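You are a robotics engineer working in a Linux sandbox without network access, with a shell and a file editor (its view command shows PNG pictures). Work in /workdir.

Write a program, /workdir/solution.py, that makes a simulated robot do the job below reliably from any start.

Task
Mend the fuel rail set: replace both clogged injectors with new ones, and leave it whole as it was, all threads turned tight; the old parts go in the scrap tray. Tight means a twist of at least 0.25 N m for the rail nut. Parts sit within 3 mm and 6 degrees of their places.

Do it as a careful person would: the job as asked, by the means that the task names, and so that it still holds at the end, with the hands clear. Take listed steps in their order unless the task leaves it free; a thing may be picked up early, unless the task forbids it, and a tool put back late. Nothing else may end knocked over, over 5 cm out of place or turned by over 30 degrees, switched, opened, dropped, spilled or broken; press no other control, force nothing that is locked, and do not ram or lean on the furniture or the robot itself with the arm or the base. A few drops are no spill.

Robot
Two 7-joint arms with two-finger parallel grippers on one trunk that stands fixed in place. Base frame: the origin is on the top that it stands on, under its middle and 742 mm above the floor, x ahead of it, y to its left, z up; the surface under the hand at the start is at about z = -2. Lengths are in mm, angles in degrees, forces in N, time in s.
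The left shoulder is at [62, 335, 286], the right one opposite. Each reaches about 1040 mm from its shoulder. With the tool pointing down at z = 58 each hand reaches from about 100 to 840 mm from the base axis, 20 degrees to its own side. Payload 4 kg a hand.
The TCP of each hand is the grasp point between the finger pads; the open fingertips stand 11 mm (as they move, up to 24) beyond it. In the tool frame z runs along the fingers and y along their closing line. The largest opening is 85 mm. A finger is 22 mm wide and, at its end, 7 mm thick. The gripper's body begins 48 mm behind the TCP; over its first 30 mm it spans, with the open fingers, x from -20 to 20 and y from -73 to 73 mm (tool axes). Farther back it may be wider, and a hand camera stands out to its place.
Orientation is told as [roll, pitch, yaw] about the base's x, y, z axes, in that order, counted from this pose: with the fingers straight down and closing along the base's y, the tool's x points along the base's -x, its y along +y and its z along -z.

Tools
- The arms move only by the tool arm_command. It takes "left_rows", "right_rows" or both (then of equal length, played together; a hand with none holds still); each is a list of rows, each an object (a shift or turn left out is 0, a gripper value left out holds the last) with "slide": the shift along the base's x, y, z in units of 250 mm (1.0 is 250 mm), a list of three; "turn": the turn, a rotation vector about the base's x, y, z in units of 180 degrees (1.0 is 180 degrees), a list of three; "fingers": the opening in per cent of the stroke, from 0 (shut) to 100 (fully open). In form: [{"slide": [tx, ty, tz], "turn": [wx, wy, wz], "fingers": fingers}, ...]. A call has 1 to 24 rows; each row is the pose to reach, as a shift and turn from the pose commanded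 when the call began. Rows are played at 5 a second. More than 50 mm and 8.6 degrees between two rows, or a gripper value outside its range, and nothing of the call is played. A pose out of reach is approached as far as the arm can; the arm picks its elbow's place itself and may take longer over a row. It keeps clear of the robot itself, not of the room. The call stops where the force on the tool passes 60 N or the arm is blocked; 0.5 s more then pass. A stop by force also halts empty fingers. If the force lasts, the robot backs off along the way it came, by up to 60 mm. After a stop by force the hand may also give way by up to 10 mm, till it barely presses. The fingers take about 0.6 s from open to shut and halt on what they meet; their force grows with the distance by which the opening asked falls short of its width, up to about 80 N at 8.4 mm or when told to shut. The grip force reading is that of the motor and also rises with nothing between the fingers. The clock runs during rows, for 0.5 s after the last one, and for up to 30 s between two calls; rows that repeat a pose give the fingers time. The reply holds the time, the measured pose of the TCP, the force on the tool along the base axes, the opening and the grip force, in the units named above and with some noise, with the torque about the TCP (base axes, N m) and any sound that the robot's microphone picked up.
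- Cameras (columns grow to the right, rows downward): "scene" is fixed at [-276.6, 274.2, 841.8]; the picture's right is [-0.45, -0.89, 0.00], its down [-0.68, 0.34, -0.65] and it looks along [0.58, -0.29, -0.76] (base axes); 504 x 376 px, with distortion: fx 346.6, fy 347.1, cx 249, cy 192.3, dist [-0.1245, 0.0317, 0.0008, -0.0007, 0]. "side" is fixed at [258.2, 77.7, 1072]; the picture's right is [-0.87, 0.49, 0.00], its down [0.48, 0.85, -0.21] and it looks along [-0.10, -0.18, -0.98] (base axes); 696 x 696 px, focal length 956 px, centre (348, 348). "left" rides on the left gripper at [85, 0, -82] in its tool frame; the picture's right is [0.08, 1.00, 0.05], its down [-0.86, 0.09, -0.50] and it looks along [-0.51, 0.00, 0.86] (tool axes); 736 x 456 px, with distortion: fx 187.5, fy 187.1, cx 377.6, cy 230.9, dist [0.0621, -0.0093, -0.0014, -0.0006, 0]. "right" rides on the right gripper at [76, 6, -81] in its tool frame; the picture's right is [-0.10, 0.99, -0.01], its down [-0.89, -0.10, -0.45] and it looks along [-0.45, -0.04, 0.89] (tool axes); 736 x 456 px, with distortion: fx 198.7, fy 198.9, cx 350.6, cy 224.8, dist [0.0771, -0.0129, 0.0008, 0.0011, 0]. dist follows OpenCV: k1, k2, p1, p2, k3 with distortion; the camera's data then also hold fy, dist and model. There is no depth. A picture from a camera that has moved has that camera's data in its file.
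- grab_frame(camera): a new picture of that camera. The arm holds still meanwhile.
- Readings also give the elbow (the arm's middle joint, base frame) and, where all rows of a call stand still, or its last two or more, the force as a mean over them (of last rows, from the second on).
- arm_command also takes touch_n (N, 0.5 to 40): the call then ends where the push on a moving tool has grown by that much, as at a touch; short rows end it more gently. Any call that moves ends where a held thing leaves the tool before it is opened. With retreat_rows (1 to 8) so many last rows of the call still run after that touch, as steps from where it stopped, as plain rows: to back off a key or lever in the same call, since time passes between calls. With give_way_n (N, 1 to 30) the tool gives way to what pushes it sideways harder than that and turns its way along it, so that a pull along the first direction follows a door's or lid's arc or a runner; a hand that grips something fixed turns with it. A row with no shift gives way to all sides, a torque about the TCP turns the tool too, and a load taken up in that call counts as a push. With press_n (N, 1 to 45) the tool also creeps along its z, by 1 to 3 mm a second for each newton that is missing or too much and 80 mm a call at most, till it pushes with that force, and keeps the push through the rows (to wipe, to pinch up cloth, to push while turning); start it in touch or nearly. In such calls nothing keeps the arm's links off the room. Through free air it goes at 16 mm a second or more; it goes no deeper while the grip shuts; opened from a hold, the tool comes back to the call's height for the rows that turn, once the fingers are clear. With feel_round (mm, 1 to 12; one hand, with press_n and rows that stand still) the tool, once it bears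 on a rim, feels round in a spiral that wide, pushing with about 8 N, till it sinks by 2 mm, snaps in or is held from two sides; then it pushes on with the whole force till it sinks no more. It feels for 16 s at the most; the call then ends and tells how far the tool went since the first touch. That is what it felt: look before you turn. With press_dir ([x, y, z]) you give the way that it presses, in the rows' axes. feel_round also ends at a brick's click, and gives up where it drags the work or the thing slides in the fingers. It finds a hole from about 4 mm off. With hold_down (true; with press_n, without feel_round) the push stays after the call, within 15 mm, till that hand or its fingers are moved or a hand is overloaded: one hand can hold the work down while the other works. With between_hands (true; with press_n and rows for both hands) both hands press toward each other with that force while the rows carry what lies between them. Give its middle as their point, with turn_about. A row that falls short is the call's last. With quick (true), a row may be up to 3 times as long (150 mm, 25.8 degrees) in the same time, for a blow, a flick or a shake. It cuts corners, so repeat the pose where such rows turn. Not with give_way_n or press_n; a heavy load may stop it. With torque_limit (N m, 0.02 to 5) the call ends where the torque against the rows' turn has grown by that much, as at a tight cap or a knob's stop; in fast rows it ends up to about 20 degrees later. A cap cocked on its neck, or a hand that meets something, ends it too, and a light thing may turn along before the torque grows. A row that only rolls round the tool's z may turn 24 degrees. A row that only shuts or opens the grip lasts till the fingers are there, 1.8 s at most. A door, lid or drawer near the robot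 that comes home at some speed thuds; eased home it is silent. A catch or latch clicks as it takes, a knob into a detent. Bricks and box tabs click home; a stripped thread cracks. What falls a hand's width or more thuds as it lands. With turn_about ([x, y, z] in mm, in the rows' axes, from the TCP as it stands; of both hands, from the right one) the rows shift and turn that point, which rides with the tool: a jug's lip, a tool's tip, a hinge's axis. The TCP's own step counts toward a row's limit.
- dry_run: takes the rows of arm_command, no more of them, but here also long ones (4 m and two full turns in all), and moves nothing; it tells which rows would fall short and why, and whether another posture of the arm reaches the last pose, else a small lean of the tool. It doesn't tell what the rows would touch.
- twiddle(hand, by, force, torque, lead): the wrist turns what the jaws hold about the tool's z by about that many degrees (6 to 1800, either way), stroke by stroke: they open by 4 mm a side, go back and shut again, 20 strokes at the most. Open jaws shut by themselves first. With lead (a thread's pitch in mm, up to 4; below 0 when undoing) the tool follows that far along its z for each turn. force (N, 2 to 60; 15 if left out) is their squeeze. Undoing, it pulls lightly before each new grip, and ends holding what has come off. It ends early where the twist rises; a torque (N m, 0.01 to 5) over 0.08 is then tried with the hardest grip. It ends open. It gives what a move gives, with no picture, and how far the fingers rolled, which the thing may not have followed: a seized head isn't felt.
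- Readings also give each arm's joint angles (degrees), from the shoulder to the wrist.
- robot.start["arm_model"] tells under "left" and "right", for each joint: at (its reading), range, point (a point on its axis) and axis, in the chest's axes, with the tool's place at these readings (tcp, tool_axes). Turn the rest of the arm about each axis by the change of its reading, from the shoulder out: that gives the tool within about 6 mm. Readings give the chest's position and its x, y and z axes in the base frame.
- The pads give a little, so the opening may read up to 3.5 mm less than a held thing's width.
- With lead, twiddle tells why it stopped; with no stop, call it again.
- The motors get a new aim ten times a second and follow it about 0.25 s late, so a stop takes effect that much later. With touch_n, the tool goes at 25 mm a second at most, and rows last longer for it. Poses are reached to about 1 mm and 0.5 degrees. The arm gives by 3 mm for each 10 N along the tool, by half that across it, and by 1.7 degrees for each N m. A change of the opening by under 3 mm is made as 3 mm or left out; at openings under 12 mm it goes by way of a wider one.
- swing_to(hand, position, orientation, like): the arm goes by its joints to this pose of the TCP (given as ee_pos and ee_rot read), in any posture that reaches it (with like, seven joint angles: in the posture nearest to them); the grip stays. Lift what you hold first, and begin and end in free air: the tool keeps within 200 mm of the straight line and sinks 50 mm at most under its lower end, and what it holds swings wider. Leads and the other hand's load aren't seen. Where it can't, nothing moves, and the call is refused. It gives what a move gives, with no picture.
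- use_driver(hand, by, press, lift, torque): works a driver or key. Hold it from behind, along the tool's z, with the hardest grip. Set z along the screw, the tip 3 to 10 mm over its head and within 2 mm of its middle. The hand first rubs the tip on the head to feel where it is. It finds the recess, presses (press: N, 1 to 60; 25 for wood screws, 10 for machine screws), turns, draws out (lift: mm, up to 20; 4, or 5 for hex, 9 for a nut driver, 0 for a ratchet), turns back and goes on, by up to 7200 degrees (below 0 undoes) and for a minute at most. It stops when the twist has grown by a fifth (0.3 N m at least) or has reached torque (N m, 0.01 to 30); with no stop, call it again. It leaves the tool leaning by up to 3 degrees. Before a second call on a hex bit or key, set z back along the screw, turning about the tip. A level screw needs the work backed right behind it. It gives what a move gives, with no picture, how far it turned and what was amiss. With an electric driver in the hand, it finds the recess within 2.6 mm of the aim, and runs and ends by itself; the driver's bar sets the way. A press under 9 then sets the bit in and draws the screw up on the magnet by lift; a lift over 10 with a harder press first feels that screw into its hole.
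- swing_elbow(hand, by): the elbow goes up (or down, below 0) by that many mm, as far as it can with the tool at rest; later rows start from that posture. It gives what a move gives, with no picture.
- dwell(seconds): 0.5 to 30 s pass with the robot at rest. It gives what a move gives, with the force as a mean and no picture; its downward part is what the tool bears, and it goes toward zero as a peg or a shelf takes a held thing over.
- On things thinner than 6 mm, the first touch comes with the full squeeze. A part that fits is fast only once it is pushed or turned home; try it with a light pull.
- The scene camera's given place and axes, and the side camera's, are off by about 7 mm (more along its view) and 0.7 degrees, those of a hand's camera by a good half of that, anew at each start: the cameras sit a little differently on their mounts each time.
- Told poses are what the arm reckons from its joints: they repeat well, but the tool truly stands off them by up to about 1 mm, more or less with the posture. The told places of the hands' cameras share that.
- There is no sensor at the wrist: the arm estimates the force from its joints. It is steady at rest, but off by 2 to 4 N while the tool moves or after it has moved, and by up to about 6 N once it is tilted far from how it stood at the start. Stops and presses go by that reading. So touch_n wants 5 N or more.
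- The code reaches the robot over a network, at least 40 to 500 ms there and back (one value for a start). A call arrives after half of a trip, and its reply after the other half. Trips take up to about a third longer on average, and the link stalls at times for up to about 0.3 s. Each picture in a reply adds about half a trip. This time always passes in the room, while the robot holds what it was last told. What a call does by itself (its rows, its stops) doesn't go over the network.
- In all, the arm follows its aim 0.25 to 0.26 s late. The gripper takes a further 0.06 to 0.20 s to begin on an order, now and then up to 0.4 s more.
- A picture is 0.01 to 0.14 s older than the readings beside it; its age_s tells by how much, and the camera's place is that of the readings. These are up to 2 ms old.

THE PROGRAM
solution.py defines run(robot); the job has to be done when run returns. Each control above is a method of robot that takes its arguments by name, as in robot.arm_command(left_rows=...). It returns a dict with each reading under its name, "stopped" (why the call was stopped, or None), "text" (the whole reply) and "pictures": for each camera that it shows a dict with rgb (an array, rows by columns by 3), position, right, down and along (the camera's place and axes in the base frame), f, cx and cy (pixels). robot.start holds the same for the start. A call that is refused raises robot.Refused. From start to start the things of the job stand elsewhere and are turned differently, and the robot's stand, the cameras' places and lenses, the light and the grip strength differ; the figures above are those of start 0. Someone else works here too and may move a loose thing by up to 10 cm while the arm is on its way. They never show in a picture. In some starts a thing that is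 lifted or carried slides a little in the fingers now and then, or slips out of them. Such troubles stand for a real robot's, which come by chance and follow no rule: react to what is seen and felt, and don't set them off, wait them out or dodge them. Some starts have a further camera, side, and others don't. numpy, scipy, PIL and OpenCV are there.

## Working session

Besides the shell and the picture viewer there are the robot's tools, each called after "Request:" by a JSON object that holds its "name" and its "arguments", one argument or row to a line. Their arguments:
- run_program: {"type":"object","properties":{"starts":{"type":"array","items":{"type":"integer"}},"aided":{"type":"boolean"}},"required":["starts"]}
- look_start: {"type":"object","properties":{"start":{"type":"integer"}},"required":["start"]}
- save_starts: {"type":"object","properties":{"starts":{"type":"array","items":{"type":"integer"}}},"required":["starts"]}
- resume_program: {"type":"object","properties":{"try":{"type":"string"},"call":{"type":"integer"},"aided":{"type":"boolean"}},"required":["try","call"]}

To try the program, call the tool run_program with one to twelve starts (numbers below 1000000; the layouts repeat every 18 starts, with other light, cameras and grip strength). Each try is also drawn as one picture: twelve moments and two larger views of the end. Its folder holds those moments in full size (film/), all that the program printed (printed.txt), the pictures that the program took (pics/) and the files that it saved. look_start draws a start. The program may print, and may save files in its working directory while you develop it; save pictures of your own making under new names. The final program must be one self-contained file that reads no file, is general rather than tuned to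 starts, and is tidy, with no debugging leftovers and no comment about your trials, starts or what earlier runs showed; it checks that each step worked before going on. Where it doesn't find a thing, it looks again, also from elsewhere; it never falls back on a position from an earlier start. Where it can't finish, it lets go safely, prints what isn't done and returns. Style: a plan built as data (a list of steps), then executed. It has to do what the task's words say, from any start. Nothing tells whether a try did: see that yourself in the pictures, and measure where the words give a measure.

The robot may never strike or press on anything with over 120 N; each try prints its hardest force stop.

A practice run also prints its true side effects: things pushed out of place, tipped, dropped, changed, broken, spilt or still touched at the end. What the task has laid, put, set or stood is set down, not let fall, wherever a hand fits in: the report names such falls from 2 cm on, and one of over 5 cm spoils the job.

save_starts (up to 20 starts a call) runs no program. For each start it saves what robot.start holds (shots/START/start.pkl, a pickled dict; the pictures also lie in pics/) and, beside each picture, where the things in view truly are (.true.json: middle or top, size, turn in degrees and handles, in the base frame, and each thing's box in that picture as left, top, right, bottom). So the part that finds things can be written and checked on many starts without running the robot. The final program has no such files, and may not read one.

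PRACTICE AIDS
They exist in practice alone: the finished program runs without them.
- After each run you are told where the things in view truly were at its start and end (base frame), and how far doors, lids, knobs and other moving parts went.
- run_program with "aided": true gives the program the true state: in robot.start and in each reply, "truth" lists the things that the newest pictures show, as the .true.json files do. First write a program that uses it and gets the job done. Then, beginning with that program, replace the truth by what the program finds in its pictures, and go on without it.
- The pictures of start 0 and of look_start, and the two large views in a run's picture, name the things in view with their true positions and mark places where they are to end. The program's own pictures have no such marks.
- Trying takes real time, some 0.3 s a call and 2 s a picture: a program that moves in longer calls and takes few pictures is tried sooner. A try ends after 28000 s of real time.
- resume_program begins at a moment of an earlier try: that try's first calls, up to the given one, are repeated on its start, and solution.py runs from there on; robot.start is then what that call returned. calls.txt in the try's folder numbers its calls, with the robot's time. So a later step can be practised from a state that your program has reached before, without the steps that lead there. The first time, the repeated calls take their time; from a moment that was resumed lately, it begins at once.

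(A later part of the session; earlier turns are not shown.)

```bash
cd /workdir/dev; cat src/f_things.py
```

```text
# ---------------------------------------------------------------- the loose things

WORK_AREA = (-80, 760), (-680, 680)
FAINT_MATCH, GOOD_MATCH = 0.3, 0.55
FIXED = 1e-3


@dataclass(eq=False)
class Grasp:
    """A way to take a thing. `laying` are the tool's axes for setting it down again, unless it then points down.

    Held by its "top" a thing can be mounted, by its "side" handed over; if the hold is "awkward", only set down.
    """
    tool: Pose
    width: float
    hold: str = "top"
    cost: float = 0.0
    laying: np.ndarray = None


def above_table(tool, width, table):
    """A tool pose, drawn back as far as the opened fingertips need to clear the table."""
    lowest = tool(box((-11, 11), (-width / 2 - 13, width / 2 + 13), (fingertip(width),)))[:, 2].min()
    return tool.backed(max(0, table + 1.5 - lowest) / max(-tool.axes[2, 2], 0.1))


@dataclass(eq=False)
class Thing:
    """A loose part with its pose as last seen or left. `home` is where `taker` took it off the set."""
    pose: Pose
    scale: float
    mounted: bool = True
    lost: bool = False
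    home: Pose = None
    taker: Hand = None

    slides, sure_outlines = (FIXED, 3, FIXED, FIXED), 2

    def parts(self, pose=None):
        return (pose or self.pose).place(self.shape, self.scale)

    def middle(self, pose=None):
        return (pose or self.pose)(self.middle_height * self.scale * Z)

    def centred(self, middle, axes):
        """The pose with these axes in which its middle is at a point."""
        return Pose(middle, axes).backed(self.middle_height * self.scale)

    def nudged(self, pose, change):
        """A pose shifted and turned about the thing's middle, in its own axes."""
        pose = Pose(self.middle(pose), pose.axes).nudged(change)
        return self.centred(pose.at, pose.axes)

    def top_grasp(self, facing, pose=None):
        """The grasp along the thing's own z, with the camera toward this heading in the thing's frame."""
        width = self.top_width * self.scale
        return Grasp((pose or self.pose) @ from_above((self.tip_height * self.scale + fingertip(width)) * Z, facing), width)

    def grasps(self, table):
        return [self.top_grasp(facing) for facing in self.facings] if self.pose.axes[2, 2] > 0.7 else self.lying_grasps(table)

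    def homes(self):
        """The poses in which it may go back on the set."""
        return [self.home]

    def find(self, views, near, reach, table):
        """The pose round a place in which it matches the views best, and how well, from 0 to 1."""
        fits = [(pose, match) for pose, match in self.fits(views, near, reach, table) if -8 < self.middle(pose)[2] - table < 175]
        return max(fits, key=lambda fit: fit[1], default=(self.pose, 0.0))

    def seen_at(self, pose):
        """Takes a sighting, unless it only confirms where a hand has left the thing, which is known more exactly."""
        if self.lost or norm(np.vstack(self.parts(pose)) - np.vstack(self.parts())).max() > self.sight_error:
            self.pose, self.lost = pose, False

    def fit_in_hand(self, views, grip):
        """Refines the thing's pose in a hand from views that are given in the tool frame."""
        pivot = upright((fingertip(self.top_width) - 4) * Z)
        spreads, count = (self.slides, self.sure_outlines) if len(views) == 1 else ((2, 2, 5, self.slides[3]), None)

        def slid(x):
            return pivot.nudged((x[0], 0, x[1], 0, x[2], 0)) @ pivot.inverse() @ grip @ upright(ORIGIN, x[3])

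        fits = []
        for start in ((0, sunk, 0, 0, 0) for sunk in (0, 3.5, 7)):
            x, shares = align(views, lambda x: self.outlines(slid(x + start).moved(x[4] * Y))[:count], (*spreads, 0.3))
            fits.append((shares.mean() - start[1] / 200, x + start))
        return slid(max(fits, key=lambda fit: fit[0])[1])


def nut_outlines(pose, scale, faces=(1,)):
    body = [pose(NUT * scale)] if faces != (1,) else []
    return [(tint, [pose(edge * scale)], body) for face in faces for tint, edge in NUT_EDGES[face]]


def dark_spots(view):
    """The pixels in the middle of small dark spots, the darkest first."""
    light = np.log(view.tint("light") + 10)
    depth = np.max([cv2.GaussianBlur(light, (0, 0), 2 * size) - cv2.GaussianBlur(light, (0, 0), size)
                    for size in (1, 1.8, 3.2, 5)], axis=0)
    peaks = (depth == cv2.dilate(depth, np.ones((9, 9)))) & (depth > 0.08) & (view.clear > 0)
    return np.argwhere(peaks)[np.argsort(-depth[peaks]), ::-1]


class Nut(Thing):
    name, shape, facings = "nut", [NUT], dict.fromkeys(range(0, 360, 20), 0)
    middle_height, tip_height, top_width, sight_error = 7.5, 2.5, 24.6, 3.5

    def homes(self):
        return [upright(self.home.at, yaw) for yaw in self.facings]

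    def outlines(self, pose):
        return nut_outlines(pose, self.scale)

    def likeness(self, views, middles, axes):
        """For each place, how much the views show a nut there: a dark hole in an even face with a sharp rim."""
        total = np.zeros(len(middles))
        for view, (side, rings) in itertools.product(views, NUT_RINGS.items()):
            facing = unit(view.camera.at - middles) @ axes[:, 2] * side > 0.25
            pixels = view.project(middles[facing, None] + self.centred(ORIGIN, axes)(rings * self.scale))
            hole, face, inner, outer = np.split(np.log(sample(view.tint("light"), pixels) + 10), 4, axis=1)
            rim, depth = np.minimum(abs(inner - outer), 0.5).mean(1), np.minimum(np.median(face, axis=1) - hole.mean(1), 0.6)
            total[facing] += (rim + depth - 2 * face.std(1)).clip(0) * (sample(view.clear, pixels) > 0.99).all(1)
        return total

    def fit(self, views, pose):
        sights = [unit(view.camera.at - pose.at) @ pose.axes[:, 2] for view in views]
        faces = tuple(side for side in NUT_EDGES if max(np.multiply(sights, side)) > 0.25) or (1,)
        spreads = (2, 2, 2, 10 if abs(pose.axes[2, 2]) < 0.5 else FIXED)

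        def placed(x):
            return self.centred(self.middle(pose) + x[:3], turn(Z * x[3]) @ pose.axes)

        x, shares = align(views, lambda x: nut_outlines(placed(x), self.scale, faces), spreads, (4, 3, 2.5, 2.5))
        return placed(x), shares.mean()

    def fits(self, views, near, reach, table):
        """Fits at the likeliest places: upright close by, or on either face or on its edge wherever a hole may be seen."""
        def behind_spots(heights):
            places = np.vstack([view.hit(spots, table + height) for view, spots in zip(views, holes) if len(spots)
                                for height in heights] + [near])
            return places[norm((places - near)[:, :2]) <= reach]

        holes, half = [dark_spots(view)[:150] for view in views], self.middle_height * self.scale
        flat, upended = behind_spots(np.arange(9, 170, 2.5)) - half * Z, behind_spots((8, 10, 12, 14, 16))
        close_by = near + box(np.arange(-9, 10), np.arange(-9, 10), np.arange(-10, 11, 2))
        trials = [(close_by, np.eye(3)), (flat, np.eye(3)), (flat, DOWN)]
        trials += [(upended + side * half * axes[:, 2], axes) for side in (-1, 1)
                   for axes in (turn(Z * yaw) @ turn(Y * 90) for yaw in range(0, 360, 15))]
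        guesses = []
        for middles, axes in trials:
            likeness = self.likeness(views, middles, axes)
            for _ in range(2):
                middle = middles[likeness.argmax()]
                guesses.append((likeness.max(), self.centred(middle, axes)))
                likeness[norm(middles - middle) < 20] = 0
        return [self.fit(views, pose) for likeness, pose in sorted(guesses, key=lambda guess: -guess[0])[:8] if likeness > 0.2]

    def lying_grasps(self, table):
        """Across it with a leaning tool, which then leans the other way to roll it toward upright."""
        axis, width = self.pose.axes[:, 2], self.top_width * self.scale
        lean, ways = (30, [heading(axis)]) if axis[2] > -0.7 else (40, range(0, 360, 30))
        grasps = []
        for way, facing in itertools.product(ways, (0, 180)):
            tool, leaning = from_above(self.middle(), way + facing), turn(Z * way) @ Y * lean
            grasps.append(Grasp(above_table(tool.turned(leaning).backed(fingertip(width) - 6), width, table), width,
                                "awkward", laying=tool.turned(-leaning).axes))
        return grasps


def rail_outlines(pose, scale, covers=()):
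    valve = pose.place(RAIL_VALVE, scale)
    return [("blue", pose.place([RAIL_TUBE, *RAIL_EARS, *RAIL_CUPS], scale), [*valve, *covers]), ("any", valve, [])]


def blue_streak(views, height, shortest):
    """The middle and direction of the long blue patch at this height, and its length; None without one."""
    chart = Chart(*WORK_AREA, height, 2.5)
    blue = cv2.dilate(np.uint8(chart.votes(views, lambda view: view.mask("blue")) > 0.55), np.ones((7, 7)))
    for pose, (length, width) in map(rectangle, chart.patches(blue, 16 * shortest)):
        if length > shortest and width < max(70, length / 4.5):
            return pose, length
    return None


class Rail(Thing):
    name, shape, facings = "rail", RAIL, {0: 0, 180: 0}
    middle_height, tip_height, top_width, sight_error = 22.0, 8.0, 22.0, 5.0

    def outlines(self, pose):
        return rail_outlines(pose, self.scale)

    def overlap(self, views, pose):
        return overlap(views, *self.outlines(pose)[0])

    def fit(self, views, pose):
        """Where it comes out nearly level, on its cups or on its side, it is fitted as level."""
        def refined(pose, turns, *reaches):
            x, shares = align(views, lambda x: self.outlines(self.nudged(pose, x)), (8, 5, 5, *turns), *reaches)
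            return self.nudged(pose, x), shares

        pose, shares = refined(pose, (10, 3, 3), (12, 8, 6, 4, 3, 2.5))
        upward = np.round(pose.axes[2] * 0.6)
        if upward.any() and abs(pose.axes[2, 0]) < 0.04 and angle_between(pose.axes[2], upward) < 12:
            level = self.centred(self.middle(pose), turn(np.degrees(np.cross(pose.axes @ upward, Z))) @ pose.axes)
            pose, shares = refined(level, FIXED + 2 * abs(upward))
        return pose, 0.6 * self.overlap(views, pose) + shares @ (0.3, 0.1)

    def fits(self, views, near, reach, table):
        """Fits from where it was, and from the ends of the blue streak in each view and in all of them together."""
        way, sightings = self.pose.axes[:, 0], []
        for view, streak in ((view, blue_streak([view], near[2], 140)) for view in views):
            if streak:
                pose, length = streak
                way = pose.axes[:, 0] * np.copysign(1, pose.axes[:, 0] @ way)
                sightings.append([(view, pose.at + end * way * length / 2) for end in (-1, 1)])
        guesses = []
        for group in [[ends] for ends in sightings] + [sightings] * (len(sightings) > 1):
            first, last = map(crossing, zip(*group))
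            along, spare = unit(last - first), norm(last - first) / 2 - 178 * self.scale
            guesses += [self.centred((first + last) / 2 + shift * along, axes_from(along, Z)[:, (2, 0, 1)] @ turn(X * roll))
                        for roll in range(0, 360, 90) for shift in (-spare, 0, spare)]
        guesses.sort(key=lambda pose: -self.overlap(views, pose))
        likeliest = max((self.fit(views, pose) for pose in [self.pose] + guesses[:3]), key=lambda fit: fit[1])
        return [likeliest] + [self.fit(views, self.nudged(likeliest[0], (0, 0, 0, roll, 0, 0))) for roll in (90, 180, 270)]

    def lying_grasps(self, table):
        """Across the tube, between two cups or over one, so that its middle stays free for the other hand."""
        down = self.pose.axes[:, 1] * np.copysign(1, -self.pose.axes[2, 1])
        grasps = []
        for (x, low, cost), end, facing in itertools.product(((36, 0, 0), (72, 13, 0.5)), (-1, 1), (-1, 1)):
            width = (31 - low) * self.scale
            tool = Pose(self.pose(np.array([end * x, 0, (31 + low) / 2]) * self.scale), axes_from(down, self.pose.axes[:, 0] * facing))
            grasps.append(Grasp(above_table(tool.backed(fingertip(width) - 8), width, table), width, "side", cost))
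        return grasps


@dataclass(eq=False)
class Injector(Thing):
    tint: str = "green"

    name, shape, facings = "injector", INJECTOR, {facing: (wrap(facing + 90) / 60) ** 2 for facing in range(0, 360, 15)}
    middle_height, tip_height, top_width, sight_error = 39.0, 55.0, 12.8, 0.0
    slides, sure_outlines = (FIXED, 3, 5, 10), 1

    def outlines(self, pose):
        body, ends = pose.place(INJECTOR_BODY, self.scale), pose.place(INJECTOR_ENDS, self.scale)
        return [(self.tint, body, ends + pose.place(INJECTOR_SOCKET, self.scale)), ("any", ends, body),
                ("line", pose.place(INJECTOR_RINGS, self.scale), body + ends)]

    def overlap(self, views, pose=None):
        return overlap(views, *self.outlines(pose or self.pose)[0])

    def fit(self, views, pose):
        x, shares = align(views, lambda x: self.outlines(self.nudged(pose, x)), (4, 4, 4, 5, 5, 20))
        pose = self.nudged(pose, x)
        return pose, 0.6 * self.overlap(views, pose) + shares @ (0.2, 0.1, 0.1)

    def best_fits(self, views, guesses, count):
        """Fits from so many of the likeliest guesses that differ clearly."""
        different = []
        for guess in sorted(guesses, key=lambda pose: -self.overlap(views, pose)):
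            if len(different) < count and all(norm(guess.way_to(other)[1]) > 35 for other in different):
                different.append(guess)
        return [self.fit(views, guess) for guess in different]

    def rolled_fits(self, views, pose):
        return self.best_fits(views, [pose @ upright(ORIGIN, roll) for roll in range(0, 360, 15)], 2)

    def fits(self, views, near, reach, table):
        """Fits at the nearest patch of its colour, whichever way it lies or stands there."""
        chart, sightings = Chart.around(near, reach + 30, 1.5), []
        for view in views:
            patches = chart.patches(chart.votes([view], lambda view: view.mask(self.tint)) > 0.5, 150, 2500)
            middles = [patch.mean(0) for patch in patches if norm(patch.mean(0) - near) < reach]
            sightings += [(view, middle) for middle in sorted(middles, key=lambda middle: norm(middle - near))[:1]]
        if not sightings:
            return []
        middle, rests = crossing(sightings), [turn(Y * 90) @ turn(Z * roll) for roll in (10, 170, 270)] + [np.eye(3)]
        fits = self.best_fits(views, [self.centred(middle + 2 * axes[:, 1], axes)
                                      for axes in (turn(Z * yaw) @ rest for yaw in range(0, 360, 15) for rest in rests)], 4)
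        likeliest = max(fits, key=lambda fit: fit[1])[0]
        return fits + [fit for end_for_end in (0, 180)
                       for fit in self.rolled_fits(views, self.nudged(likeliest, (0, 0, 0, 0, end_for_end, 0)))]

    def lying_grasps(self, table):
        """Across the nozzle end or, where that is cramped, elsewhere."""
        axis = self.pose.axes[:, 2]
        across, grasps = unit(np.cross(axis, Z)), []
        down, levelling = np.cross(axis, across), tilted(self.pose.axes, 90) @ self.pose.axes.T
        for (hold, height, width, closing, cost), pitch, lean, facing in itertools.product(
                [("side", 12, 17.8, across, 0), ("side", 17.5, 19.8, across, 0.7),
                 ("awkward", 62, 12.8, across, 0.5), ("awkward", 32, 63.5, axis, 0.5)],
                (0, -13, 13, -26, 26, -39, 39), (0, -9, 9), (-1, 1)):
            along = np.cross(closing, down)
            axes = turn(along * lean) @ turn(closing * pitch) @ axes_from(down, along * facing)
            spot, width = self.pose((height + 0.12 * pitch * (closing is across)) * self.scale * Z), width * self.scale
            tool = above_table(Pose(spot, axes).backed(fingertip(width) - 8), width, table)
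            grasps.append(Grasp(tool, width, hold, cost + (pitch / 30) ** 2 + (lean / 8) ** 2, levelling @ axes))
        return grasps
```

```bash
cd /workdir/dev; cat src/g_bench.py
```

```text
# ---------------------------------------------------------------- the bench

def find_set(views):
    """The manifold's frame and the scale of the set, from the mounted rail; None if it isn't seen."""
    rough = blue_streak(views, RAIL_HEIGHT + 20, 250)
    if rough is None:
        return None
    pose = rough[0] if rough[0].axes[0, 1] > 0 else rough[0].turned(Z * 180)

    def rail(x):
        return pose.nudged((*x[:3], 0, 0, x[3])) @ upright(-22 * x[4] * Z)

    def shape(x):
        nuts = [rail(x)(np.array([stud, 0, 32]) * x[4]) for stud in STUDS]
        return rail_outlines(rail(x), x[4], [nut + NUT * x[4] for nut in nuts])[:1] + [
            outline for nut in nuts for outline in nut_outlines(upright(nut), x[4])]

    fits = []
    for start in ((0, 0, 0, 0, scale) for scale in (0.92, 0.97, 1.02, 1.07)):
        x, shares = align(views, lambda x: shape(x + start), (8, 5, 8, 2, 0.04))
        fits.append((shares[0] + shares[1:].mean(), x + start))
    x = max(fits, key=lambda fit: fit[0])[1]
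    return rail(x) @ upright(-RAIL_HEIGHT * x[4] * Z), x[4]


def find_tray(views, table):
    """The scrap tray's pose and its half sides and height; None if it isn't seen."""
    chart = Chart(*WORK_AREA, table + 15, 2.5)
    for patch in chart.patches(chart.votes(views, lambda view: view.mask("red")) > 0.55, 6000, 40000):
        pose, size = rectangle(patch)
        if size[0] < 1.5 * size[1]:
            start = np.array([0, 0, 0, size[0] / 2 - 2, size[1] / 2 - 2, 35])

            def tray(x):
                return pose.nudged((x[0], x[1], -15, 0, 0, x[2]))

            def shape(x):
                return [("red", [tray(x)(box((-x[3], x[3]), (-x[4], x[4]), (0, x[5])))], [])]

            x = start + align(views, lambda x: shape(x + start), (8, 8, 5, 8, 8, 3), (8, 6, 4, 3, 3))[0]
            return tray(x), x[3:]
    return None


def find_holder(views, frame, scale):
    """The pose of the spares holder, a black plate with two pale sockets beside the manifold; None if it isn't seen."""
    places = frame(box(np.r_[-360:-190:3, 190:360:3], np.arange(-90, 90, 3), (0,)))
    plate = np.vstack([box((-19, 19), np.linspace(-54, 54, 6), (4,)), box((-8, 8), (-54, 54), (4,))])
    sockets = np.vstack([lathe((21, 10.5), sides=6) + (0, y, 0) for y in (-32, 32)])
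    around = np.vstack([box((-29, 29), np.linspace(-54, 54, 4), (0,)), box((-12, 12), (-64, 64), (0,))])
    contrasts = contrast(views, places, np.vstack([sockets, around]) * scale @ frame.axes.T, plate * scale @ frame.axes.T)
    if contrasts.max() < 0.35:
        return None

    def holder(x):
        return Pose(places[contrasts.argmax()] + (*x, 0), frame.axes)

    def shape(x):
        plate, *sockets = holder(x).place(HOLDER, scale)
        return [("dark", [plate], sockets), ("light", sockets, [])]

    return holder(align(views, shape, (3, 3), (3, 2.5, 2))[0])


def find_leaflet(views, frame):
    """The space that the leaflet takes up behind the manifold, from print that two views both show.

    If too little of it is matched, that is all the space in which it may stand.
    """
    sheet = frame @ Pose(180 * Y, turn(X * (90 - LEAFLET_LEAN)))
    grid = sheet(Chart((-450, 450), (0, 340), 0, 1.0).points)
    sift, features, points = cv2.SIFT_create(contrastThreshold=0.02), [], []
    for view in views:
        pixels = view.project(grid)
        clear = cv2.erode(np.uint8(sample(view.clear, pixels) > 0.99), np.ones((9, 9)))
        spots, descriptors = sift.detectAndCompute(np.uint8(sample(view.tint("light"), pixels).clip(0, 255)), clear)
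        if len(spots) > 2:
            rays = unit([grid[round(spot.pt[1]), round(spot.pt[0])] - view.camera.at for spot in spots])
            features.append((view.camera.at, rays, descriptors))
    for (eye, rays, descriptors), (other_eye, other_rays, others) in itertools.combinations(features, 2):
        for best, second in cv2.BFMatcher().knnMatch(descriptors, others, k=2):
            a, b = rays[best.queryIdx], other_rays[best.trainIdx]
            if best.distance < 0.8 * second.distance and angle_between(a, b) > 8:
                along, other_along, miss = np.linalg.solve(np.column_stack([a, -b, unit(np.cross(a, b))]), other_eye - eye)
                if abs(miss) < 6 and min(along, other_along) > 0:
                    points.append(eye + along * a)
    points = np.array([point for point in points if 15 < frame.local(point)[2] < 320]).reshape(-1, 3)
    best = np.zeros((0, 3))
    for yaw, foot in itertools.product(range(-24, 25), range(100, 320, 3)):
        stand = frame @ upright(foot * Y, yaw)
        local = stand.local(points)
        on_sheet = local[abs(local[:, 1] - local[:, 2] * np.tan(np.radians(LEAFLET_LEAN))) < 6]
        if len(on_sheet) > len(best):
            best, pose = on_sheet, stand
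    if len(best) < 25:
        return (frame @ upright(125 * Y))(LEAFLET * (400, 1, 1))
    left, right = np.percentile(best[:, 0], (0.5, 99.5))
    half = max((right - left) / 2 + 35, LEAFLET_WIDTH - (right - left) / 2)
    return (pose @ upright((left + right) / 2 * X))(LEAFLET * (half, 1, 1))


def plain_table(views, chart):
    """Which points of a chart the views show as bare table: even, and of the colour that most of it has."""
    def plain(view):
        logs = np.log(cv2.GaussianBlur(view.rgb, (0, 0), 1.5) + 10)
        hues = logs - logs.mean(2, keepdims=True)
        pixels = view.project(chart.points[view.shows(chart.points)]).astype(int)
        usual = np.median(hues[pixels[:, 1], pixels[:, 0]], axis=0) if len(pixels) else ORIGIN
        even = cv2.morphologyEx(logs.mean(2), cv2.MORPH_GRADIENT, np.ones((5, 5))) < 0.15
        return (even & (norm(hues - usual) < 0.08)) & view.clear

    return chart.votes(views, plain) > 0.6


def green_places(views, table):
    """Places on the table where the views agree that something green lies or stands, the likeliest first."""
    places = []
    for height in (10, 38):
        chart = Chart(*WORK_AREA, table + height, 2.5)
        votes = chart.votes(views, lambda view: view.mask("green"))
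        places += [(len(patch) * level, patch.mean(0)) for level in (0.3, 0.6) for patch in chart.patches(votes > level, 100, 2500)]
    chosen = []
    for _, place in sorted(places, key=lambda place: -place[0]):
        if all(norm((place - other)[:2]) > 28 for other in chosen):
            chosen.append(place)
    return chosen


def find_spares(views, table, scale):
    """The loose new injectors, the likeliest first."""
    spares = []
    for place in green_places(views, table)[:5]:
        patch = place + box((-8, 0, 8), (-8, 0, 8), (0,))
        showing = [view for view in views if sample(view.mask("green"), view.project(patch)).mean() > 0.15]
        spare = Injector(upright(place), scale, mounted=False)
        spare.pose, match = spare.find(showing, place, 30, table)
        if match > FAINT_MATCH and all(norm(spare.middle() - other.middle()) > 18 for other in spares):
            spares.append(spare)
    return spares


class Bench:
    """What is known about the table and the things on it."""

    def __init__(self, views):
        found = find_set(views)
        if found is None:
            raise Trouble("the fuel rail is not in view")
        self.frame, self.scale = found
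        self.rail = Rail(self.spot(0, RAIL_HEIGHT), self.scale)
        self.nuts = [Nut(self.spot(x, NUT_HEIGHT), self.scale) for x in STUDS]
        self.studs = [nut.pose.at for nut in self.nuts]
        self.seated = [Injector(self.spot(x, SEAT_HEIGHT), self.scale) for x in SEATS]
        self.leaflet = find_leaflet(views, self.frame)
        views = [view.without([self.leaflet] + self.rail.parts()) for view in views]
        self.clogged_seats = self.find_clogged(views)
        for seat in self.clogged_seats:
            self.seated[seat].tint = "brown"
        views = [view.without(part for injector in self.seated for part in injector.parts()) for view in views]
        self.tray, self.tray_size = find_tray(views, self.table) or (None, None)
        self.spares = find_spares(views, self.table, self.scale)[:2]
        if self.tray is None or len(self.spares) < 2:
            raise Trouble("the scrap tray or a new injector is not in view")
        views = [view.without(self.frame.place(MANIFOLD, self.scale)) for view in views]
        self.holder = find_holder(views, self.frame, self.scale)
        self.chart = Chart((60, 700), (-480, 480), self.table, 5)
        self.bare = plain_table(views, self.chart) & (abs(self.frame.local(self.chart.points)[..., :2]) < (520, 380)).all(2)
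        self.things = [self.rail, *self.nuts, *self.seated, *self.spares]

    def find_clogged(self, views):
        """The two seats whose injectors are not green."""
        greens = np.array([injector.overlap(views) for injector in self.seated])
        order = np.argsort(greens)
        if greens[order[2]] < 0.15 + greens[order[1]]:
            raise Trouble("the clogged injectors cannot be told from the good ones")
        return sorted(order[:2])

    @property
    def table(self):
        return self.frame.at[2]

    def spot(self, x, height):
        return self.frame @ upright(np.array([x, 0, height]) * self.scale)

    def fit_to_studs(self):
        """Takes the manifold's frame from where the studs were seen to come through the rail's ears."""
        first, second = self.studs
        self.scale = norm(second - first) / (STUDS[1] - STUDS[0])
        self.frame = upright((first + second) / 2 - NUT_HEIGHT * self.scale * Z, heading(second - first))
        self.rail.pose = self.spot(0, RAIL_HEIGHT)
        for injector, x in zip(self.seated, SEATS):
            injector.pose = injector.home = self.spot(x, SEAT_HEIGHT)
        for thing in self.things:
            thing.scale = self.scale

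    def tray_parts(self):
        a, b, height = self.tray_size
        walls = [wall * (sign, sign, 1) for sign in (-1, 1)
                 for wall in (box((a - 6, a), (-b, b), (0, height)), box((-a, a), (b - 6, b), (0, height)))]
        return self.tray.place(walls)

    def is_in_tray(self, thing):
        return (abs(self.tray.local(thing.middle())) < self.tray_size).all()

    def parts(self, leave_out):
        """All that stands on the table."""
        return (self.frame.place(MANIFOLD, self.scale) + [self.leaflet] + self.tray_parts()
                + (self.holder.place(HOLDER, self.scale) if self.holder else [])
                + [part for thing in self.things if thing not in leave_out and not thing.lost for part in thing.parts()])

    def free_room(self, leave_out):
        """A function that tells how far points are from anything that is not bare table."""
        def cells(points):
            return ((points - self.chart.points[0, 0]) / self.chart.step)[..., 1::-1]

        free = np.pad(np.uint8(self.bare)[1:-1, 1:-1], 1)
        for part in self.parts(leave_out) + STAND_PARTS:
            paint(free, cells(part), 0)
        room = cv2.distanceTransform(free, cv2.DIST_L2, 5) * self.chart.step
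        return lambda points: sample(room, cells(points))
```

```bash
cd /workdir/dev; cat src/h_worker.py
```

```text
# ---------------------------------------------------------------- looking, taking and putting down

SURVEY = [((280, 130, 380), 75), ((260, 130, 380), -165), ((280, 480, 380), 90)]
WIDER_SURVEY = [((200, 60, 300), 170), ((420, 330, 400), 0), ((150, 560, 300), -10), ((330, 0, 420), 0)]
UNSEEN_SPACE = [box((130, 900), (-450, 450), (-10, 160)), box((380, 900), (-450, 450), (-10, 310))]
CLOSE_LOOKS, FAR_LOOKS = (75, 120, 170, 230), (210, 270, 330)
MEETING_PLACES = [(280, 0, 290), (330, 0, 380), (230, 0, 330), (400, 0, 450),
                  (150, 0, 330), (170, 0, 270), (160, 70, 310), (160, -70, 310)]
PLAY = 12.0
DETOUR = 5.0
GIVING_HAND = Solid(gripper_parts(20 + PLAY) + WRIST_PARTS)


def cheapest(options, room_of, least, ample=15.0):
    """The choice with the lowest cost among pairs (cost, choice), where a lack of room adds to the cost."""
    lowest, best = np.inf, None
    for cost, choice in sorted(options, key=lambda option: option[0]):
        if cost >= lowest:
            break
        room = room_of(choice)
        cost += 4 * max(0.0, (ample - room) / (ample - least)) ** 2
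        if room >= least and cost < lowest:
            lowest, best = cost, choice
    if best is None:
        raise NoRoom("there is no pose with room enough")
    return best


def taking_facings(thing, taker, grip):
    """The costs of the facings with which a hand can take a thing out of the other one's grip, and bring it home."""
    return {facing: cost + strain(taker.side, thing.top_grasp(facing, thing.home).tool) for facing, cost in thing.facings.items()
            if GIVING_HAND.clearance(thing.top_grasp(facing, grip).tool(hand_points(OPEN / 2)), 12) >= 12}


class Worker:
    """Both hands at the bench."""

    def __init__(self, robot):
        readings = dict(robot.start)
        self.hands = [Hand(robot, name, readings) for name in ("left", "right")]
        self.first_views = [self.past_robot(hand, hand.view(robot.start["pictures"][hand.name])) for hand in self.hands]
        self.bench, self.tried = None, []
        self.troubles = Trouble, robot.Refused, ValueError

    def other(self, hand):
        return self.hands[hand is self.hands[0]]

    def holder_of(self, thing):
        return next((hand for hand in self.hands if hand.held is thing), None)

    def surroundings(self, *leave_out):
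        held = [hand.held for hand in self.hands]
        return STAND_PARTS + (self.bench.parts([*held, *leave_out]) if self.bench else UNSEEN_SPACE)

    def travel(self, hand, goal, gap=None):
        table = box((-300, 1200), (-1200, 1200), (-99, self.bench.table if self.bench else 0))
        obstacles = Solid(self.surroundings() + self.other(hand).parts() + [table])
        hand.travel(goal, obstacles, gap)
        if hand.is_wound_up():
            hand.travel(hand.rest, obstacles)
            hand.unwind()
            hand.travel(goal, obstacles)

    def send_to_rest(self, hand):
        if not hand.is_at(hand.rest, 10):
            self.travel(hand, hand.rest)

    def go(self, hand, goal, gap=None):
        """Brings a hand to a pose, with the other one out of the way."""
        self.send_to_rest(self.other(hand))
        self.travel(hand, goal, gap)

    def choose(self, options, leave_out=(), least=2.0, ample=15.0):
        """The best of options (cost, hand, tool poses, opening, ...) without its cost. Those tried before count as worse."""
        solids = {hand: Solid(self.surroundings(*leave_out) + self.other(hand).parts(self.other(hand).rest))
                  for hand in self.hands}
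        gauge = functools.cache(lambda hand, gap: hand.gauge(solids[hand], gap))

        def cost_of(cost, hand, poses):
            tried = sum(user is hand and norm(pose.at - poses[0].at) < 10 and abs(pose.axes - poses[0].axes).max() < 0.2
                        for user, pose in self.tried)
            return cost + max(strain(hand.side, pose) for pose in poses) + tried

        def room_of(choice):
            hand, poses, gap = choice[:3]
            points = hand_points(round(gap))
            over_table = min((pose(points)[:, 2] + 20 * (points[:, 2] > -20)).min() for pose in poses) - self.bench.table - 10
            return min(*map(gauge(hand, gap), poses), np.inf if over_table > 0 else -np.inf)

        choice = cheapest([(cost_of(*option[:3]), option[1:]) for option in options], room_of, least, ample)
        self.tried.append((choice[0], choice[1][0]))
        return choice

    def past_robot(self, hand, view):
        return view.without(STAND_PARTS + hand.arm_parts() + self.other(hand).parts())

    def look(self, hand, thing=None):
        """A view without the robot and, if a thing is looked for, without what could be taken for it."""
        view = self.past_robot(hand, hand.look())
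        if thing is None:
            return view
        others = [other for other in self.bench.things if other.name == thing.name and other is not thing]
        return view.without(part for other in others for part in other.parts())

    def survey(self, spots):
        views = []
        for hand, (place, facing) in itertools.product(self.hands, spots):
            self.go(hand, from_above(np.multiply(place, (1, hand.side, 1)), facing * hand.side), OPEN)
            views.append(self.look(hand))
        return views

    def look_at(self, place, distances, hands, thing=None, count=2):
        """Views of a place from different sides."""
        views, blockers = [], Solid(self.surroundings(thing))
        poses = [(distance / 100 + norm(tilt) / 25, from_above(place, facing).turned(tilt).backed(distance))
                 for facing in range(0, 360, 30) for distance in distances
                 for tilt in [ORIGIN] + [25 * turn(Z * way) @ X for way in range(0, 360, 90)]]
        for _ in range(count):
            options = []
            for hand, (cost, pose) in itertools.product(hands, poses):
                eye = pose(hand.mount.at)
                if all(angle_between(eye - place, view.camera.at - place) > 28 for view in views):
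                    cost += 3 * (blockers.clearance(np.linspace(place + 12 * Z, eye, 30)) < 2)
                    cost += hand.reach_to(place) / 600 + norm(hand.aim.way_to(pose)[1]) / 500
                    options.append((cost, hand, [pose], hand.gap if hand.held else OPEN))
            hand, (pose,), gap = self.choose(options, least=10, ample=45)
            self.go(hand, pose, gap)
            views.append(self.look(hand, thing))
            hands = [hand]
        return views

    def locate(self, thing):
        """Finds a thing anew, round its last known place or else all over the table, and returns views that show it."""
        table = self.bench.table
        below = np.array([*thing.middle()[:2], table + 12])
        spots = sorted(box((160, 440), (-450, -150, 150, 450), below[2:]), key=lambda spot: norm(spot - below))
        for place, distances in [(thing.middle(), CLOSE_LOOKS)] * (not thing.lost) + [(spot, FAR_LOOKS) for spot in (below, *spots)]:
            with contextlib.suppress(NoRoom):
                for _ in range(3):
                    views = self.look_at(place, distances, self.hands, thing)
                    pose, match = thing.find(views, place, distances[0] + 50, table)
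                    if match < FAINT_MATCH:
                        break
                    if match > GOOD_MATCH and distances == CLOSE_LOOKS and norm(thing.middle(pose) - place) < 35:
                        thing.seen_at(pose)
                        return views
                    place, distances = thing.middle(pose), CLOSE_LOOKS
        raise Trouble(f"the {thing.name} is nowhere to be seen")

    def close_on(self, hand, thing, grasp):
        """Goes the last way to a grasp and shuts the fingers."""
        hand.settle(grasp.tool.backed(20))
        if hand.feel(grasp.tool.at - hand.aim.at):
            if norm(hand.pose.at - grasp.tool.at) > 4:
                raise Trouble(f"the fingers met something on their way to the {thing.name}")
            hand.settle(hand.pose.backed(1.5))
        hand.set_gap(0)
        if not -3.5 < hand.gap - grasp.width < 8:
            raise Trouble(f"the fingers did not shut on the {thing.name}")

    def lift(self, hand, thing, grasp, distance=30):
        """Draws a gripped thing straight up."""
        hand.take(thing, grasp)
        if thing.mounted:
            thing.mounted, thing.taker, thing.home = False, hand, thing.home or hand.pose @ hand.grip
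        goal = hand.aim.moved(distance * Z)
        hand.shift(distance * Z, 2)
        if not hand.is_at(goal, 5):
            hand.shift((hand.pose.at - hand.aim.at) * Z)
            thing.mounted = norm(hand.leave().pose.at - thing.home.at) < 10
            raise Trouble(f"the {thing.name} does not come up")

    def pick_up(self, thing, cost_of=lambda hand, hold, grip: 0.0):
        """Takes a loose thing by the best grasp, with cost_of added, and returns the hand."""
        views = self.locate(thing)

        def choose(keep=None):
            options = []
            for hand, grasp in itertools.product(self.hands, thing.grasps(self.bench.table)):
                poses = [grasp.tool.backed(distance) for distance in (0, 20, 40)]
                cost = grasp.cost + cost_of(hand, grasp.hold, grasp.tool.inverse() @ thing.pose)
                options.append((cost - (hand is keep and hand.is_at(poses[-1], 10)), hand, poses, grasp.width + PLAY, grasp))
            return self.choose(options, [thing], least=-1, ample=8)

        hand, poses, gap, grasp = choose()
        self.go(hand, poses[-1], gap)
        views.append(self.look(hand, thing))
        pose, match = thing.fit(views, thing.pose)
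        if min(match, thing.fit(views[-1:], pose)[1]) < FAINT_MATCH:
            raise Trouble(f"the {thing.name} is no longer where it was")
        thing.seen_at(pose)
        self.tried.pop()
        hand, poses, gap, grasp = choose(hand)
        if not hand.is_at(poses[-1], 10) or abs(hand.gap - gap) > 3:
            self.go(hand, poses[-1], gap)
        self.close_on(hand, thing, grasp)
        self.lift(hand, thing, grasp)
        return hand

    def fetch(self, thing):
        """Gets a thing into a hand that holds it by its top and can bring it home, and returns that hand."""
        def cost_of(hand, hold, grip):
            if hold == "top":
                costs = [strain(hand.side, home @ grip.inverse()) + (thing.taker is self.other(hand)) for home in thing.homes()]
            else:
                costs = taking_facings(thing, self.other(hand), grip).values() if hold == "side" else []
            return min([DETOUR, *costs])

        for _ in range(6):
            hand = self.holder_of(thing) or self.pick_up(thing, cost_of)
            if cost_of(hand, hand.grasp.hold, hand.grip) >= DETOUR:
                self.park(hand, [thing.taker] if thing.taker else self.hands)
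            elif hand.grasp.hold == "side":
                return self.hand_over(hand, self.other(hand))
            else:
                return hand
        raise Trouble(f"no hand can bring the {thing.name} to its place")

    def let_go(self, hand):
        """Opens the fingers and draws back."""
        if hand.held:
            hand.leave()
        hand.set_gap(min(hand.gap + PLAY, OPEN))
        hand.move(hand.aim.backed(35), 12)

    def park(self, hand, reachers):
        """Sets the held thing down where these hands can reach it, best after a short way over bare table."""
        thing, options = hand.held, []
        tool = Pose(ORIGIN, tilted(hand.aim.axes, 180) if hand.grasp.laying is None else hand.grasp.laying)
        tool = tool.moved(-thing.middle(tool @ hand.grip) * (1, 1, 0) - tool(np.vstack(hand.load))[:, 2].min() * Z)
        footprint, room_at = wireframe([tool(np.vstack(hand.load))], 30), self.bench.free_room([thing])
        for place in box(range(120, 640, 25), range(-450, 451, 25), (self.bench.table,)):
            if room_at(place[None]) > 35 and all(250 < user.reach_to(place) < 660 for user in reachers):
                way = norm(place - hand.aim.at) * (1 + 2 * np.mean(room_at(np.linspace(hand.aim.at, place)) < 5))
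                for yaw in range(0, 360, 15 if thing is self.bench.rail else 45):
                    room = room_at(upright(place, yaw)(footprint)).min()
                    if room > 15:
                        cost = way / 400 + abs(wrap(yaw)) / 400 + max(0, 3 - room / 20) ** 2
                        options.append((cost, hand, [upright(place, yaw) @ tool], hand.gap + PLAY))
        tool = self.choose(options, least=10, ample=40)[1][0]
        self.go(hand, tool.moved(22 * Z))
        hand.check_grip()
        if not hand.feel(-34 * Z) or hand.pose.at[2] > tool.at[2] + 15:
            raise Trouble(f"the {thing.name} did not come down on the table")
        self.let_go(hand)

    def lower_home(self, hand, above, slack, offsets, force=TOUCH):
        """Brings the held thing home and lowers it to within slack of its height; where it lands higher, tries beside."""
        thing, options = hand.held, []
        for home in thing.homes():
            tool = hand.tool_for_load(home).moved((above + 10) * Z)
            options.append((abs(joints_for(hand.side, tool)[6]) / 200, hand, [tool], hand.gap + PLAY, home))
        _, (hover,), _, home = self.choose(options, least=-3, ample=3)
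        self.go(hand, hover)
        for dx, dy, yaw in offsets:
            hand.check_grip()
            tool = hand.tool_for_load(home)
            hand.settle(tool.nudged((dx, dy, 0, 0, 0, yaw)).moved(above * Z))
            hand.feel(-(above + 8) * Z, force)
            if hand.pose.at[2] < tool.at[2] + slack:
                return
            hand.shift((tool.at[2] + above - hand.pose.at[2]) * Z)
        raise Trouble(f"the {thing.name} does not go into its place")

    def meeting_poses(self, giver, taker):
        """Where one hand holds out its thing, where the other takes it by its top, and with which facing."""
        thing, options, room_at = giver.held, [], self.bench.free_room([giver.held])
        facings = taking_facings(thing, taker, giver.grip)
        facings = {facing: cost for facing, cost in facings.items() if cost < min(facings.values()) + 1}
        for place, toward, rise, roll in itertools.product(np.array(MEETING_PLACES, float), (70, 90, 110, 130),
                                                           (15, 35, 55, 75), range(0, 360, 20)):
            axis = turn(Z * toward * taker.side) @ turn(Y * -rise) @ X
            pose = Pose(place, axes_from(axis, Z) @ turn(Z * roll))
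            giving = giver.tool_for_load(pose)
            cost = strain(giver.side, giving) + (room_at(place[None])[0] < 30)
            if cost < 3:
                for facing, extra in facings.items():
                    taking = thing.top_grasp(facing, pose).tool
                    options.append((cost + extra + strain(taker.side, taking), (giving, taking, facing)))
        room = {hand: hand.gauge(Solid(self.surroundings()), OPEN / 2) for hand in self.hands}
        return cheapest(options, lambda choice: min(room[giver](choice[0]), room[taker](choice[1])), 25, 50)

    def hand_over(self, giver, taker):
        """Passes a thing that is held by its side to a hand that takes it by its top."""
        thing = giver.held
        giving, taking, facing = self.meeting_poses(giver, taker)
        self.go(giver, giving)
        self.travel(taker, taking.backed(30), thing.top_width + 2 * PLAY)
        views, expected = [self.look_between(hand) for hand in (taker, giver)], giver.pose @ giver.grip
        thing.pose, match = max((thing.fit(views, expected.moved(-sunk * Z)) for sunk in (0, 5)), key=lambda fit: fit[1])
        if match < GOOD_MATCH - 0.1:
            self.park(giver, self.hands)
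            raise Trouble(f"the {thing.name} did not lie in the hand as expected")
        giver.grip, grasp = giver.pose.inverse() @ thing.pose, thing.top_grasp(facing)
        self.close_on(taker, thing, grasp)
        taker.take(thing, grasp)
        self.let_go(giver)
        views = [self.look_between(hand) for hand in (taker, giver)]
        taker.know_grip(thing.fit_in_hand([view.seen_from(taker.pose) for view in views], taker.grip), views[0])
        return taker

    def look_between(self, hand):
        other = self.other(hand)
        return hand.look().without(other.pose.place(gripper_parts(other.gap)))

    def draw_back(self):
        """Takes the hands away from whatever they were at; an empty one lets go first."""
        for hand in sorted(self.hands, key=lambda hand: bool(hand.held)):
            if not hand.is_at(hand.rest, 10):
                if not hand.held:
                    hand.set_gap(min(hand.gap + PLAY / 2, OPEN))
                hand.shift(30 * (Z if hand.held else -hand.aim.axes[:, 2]), 6)
```

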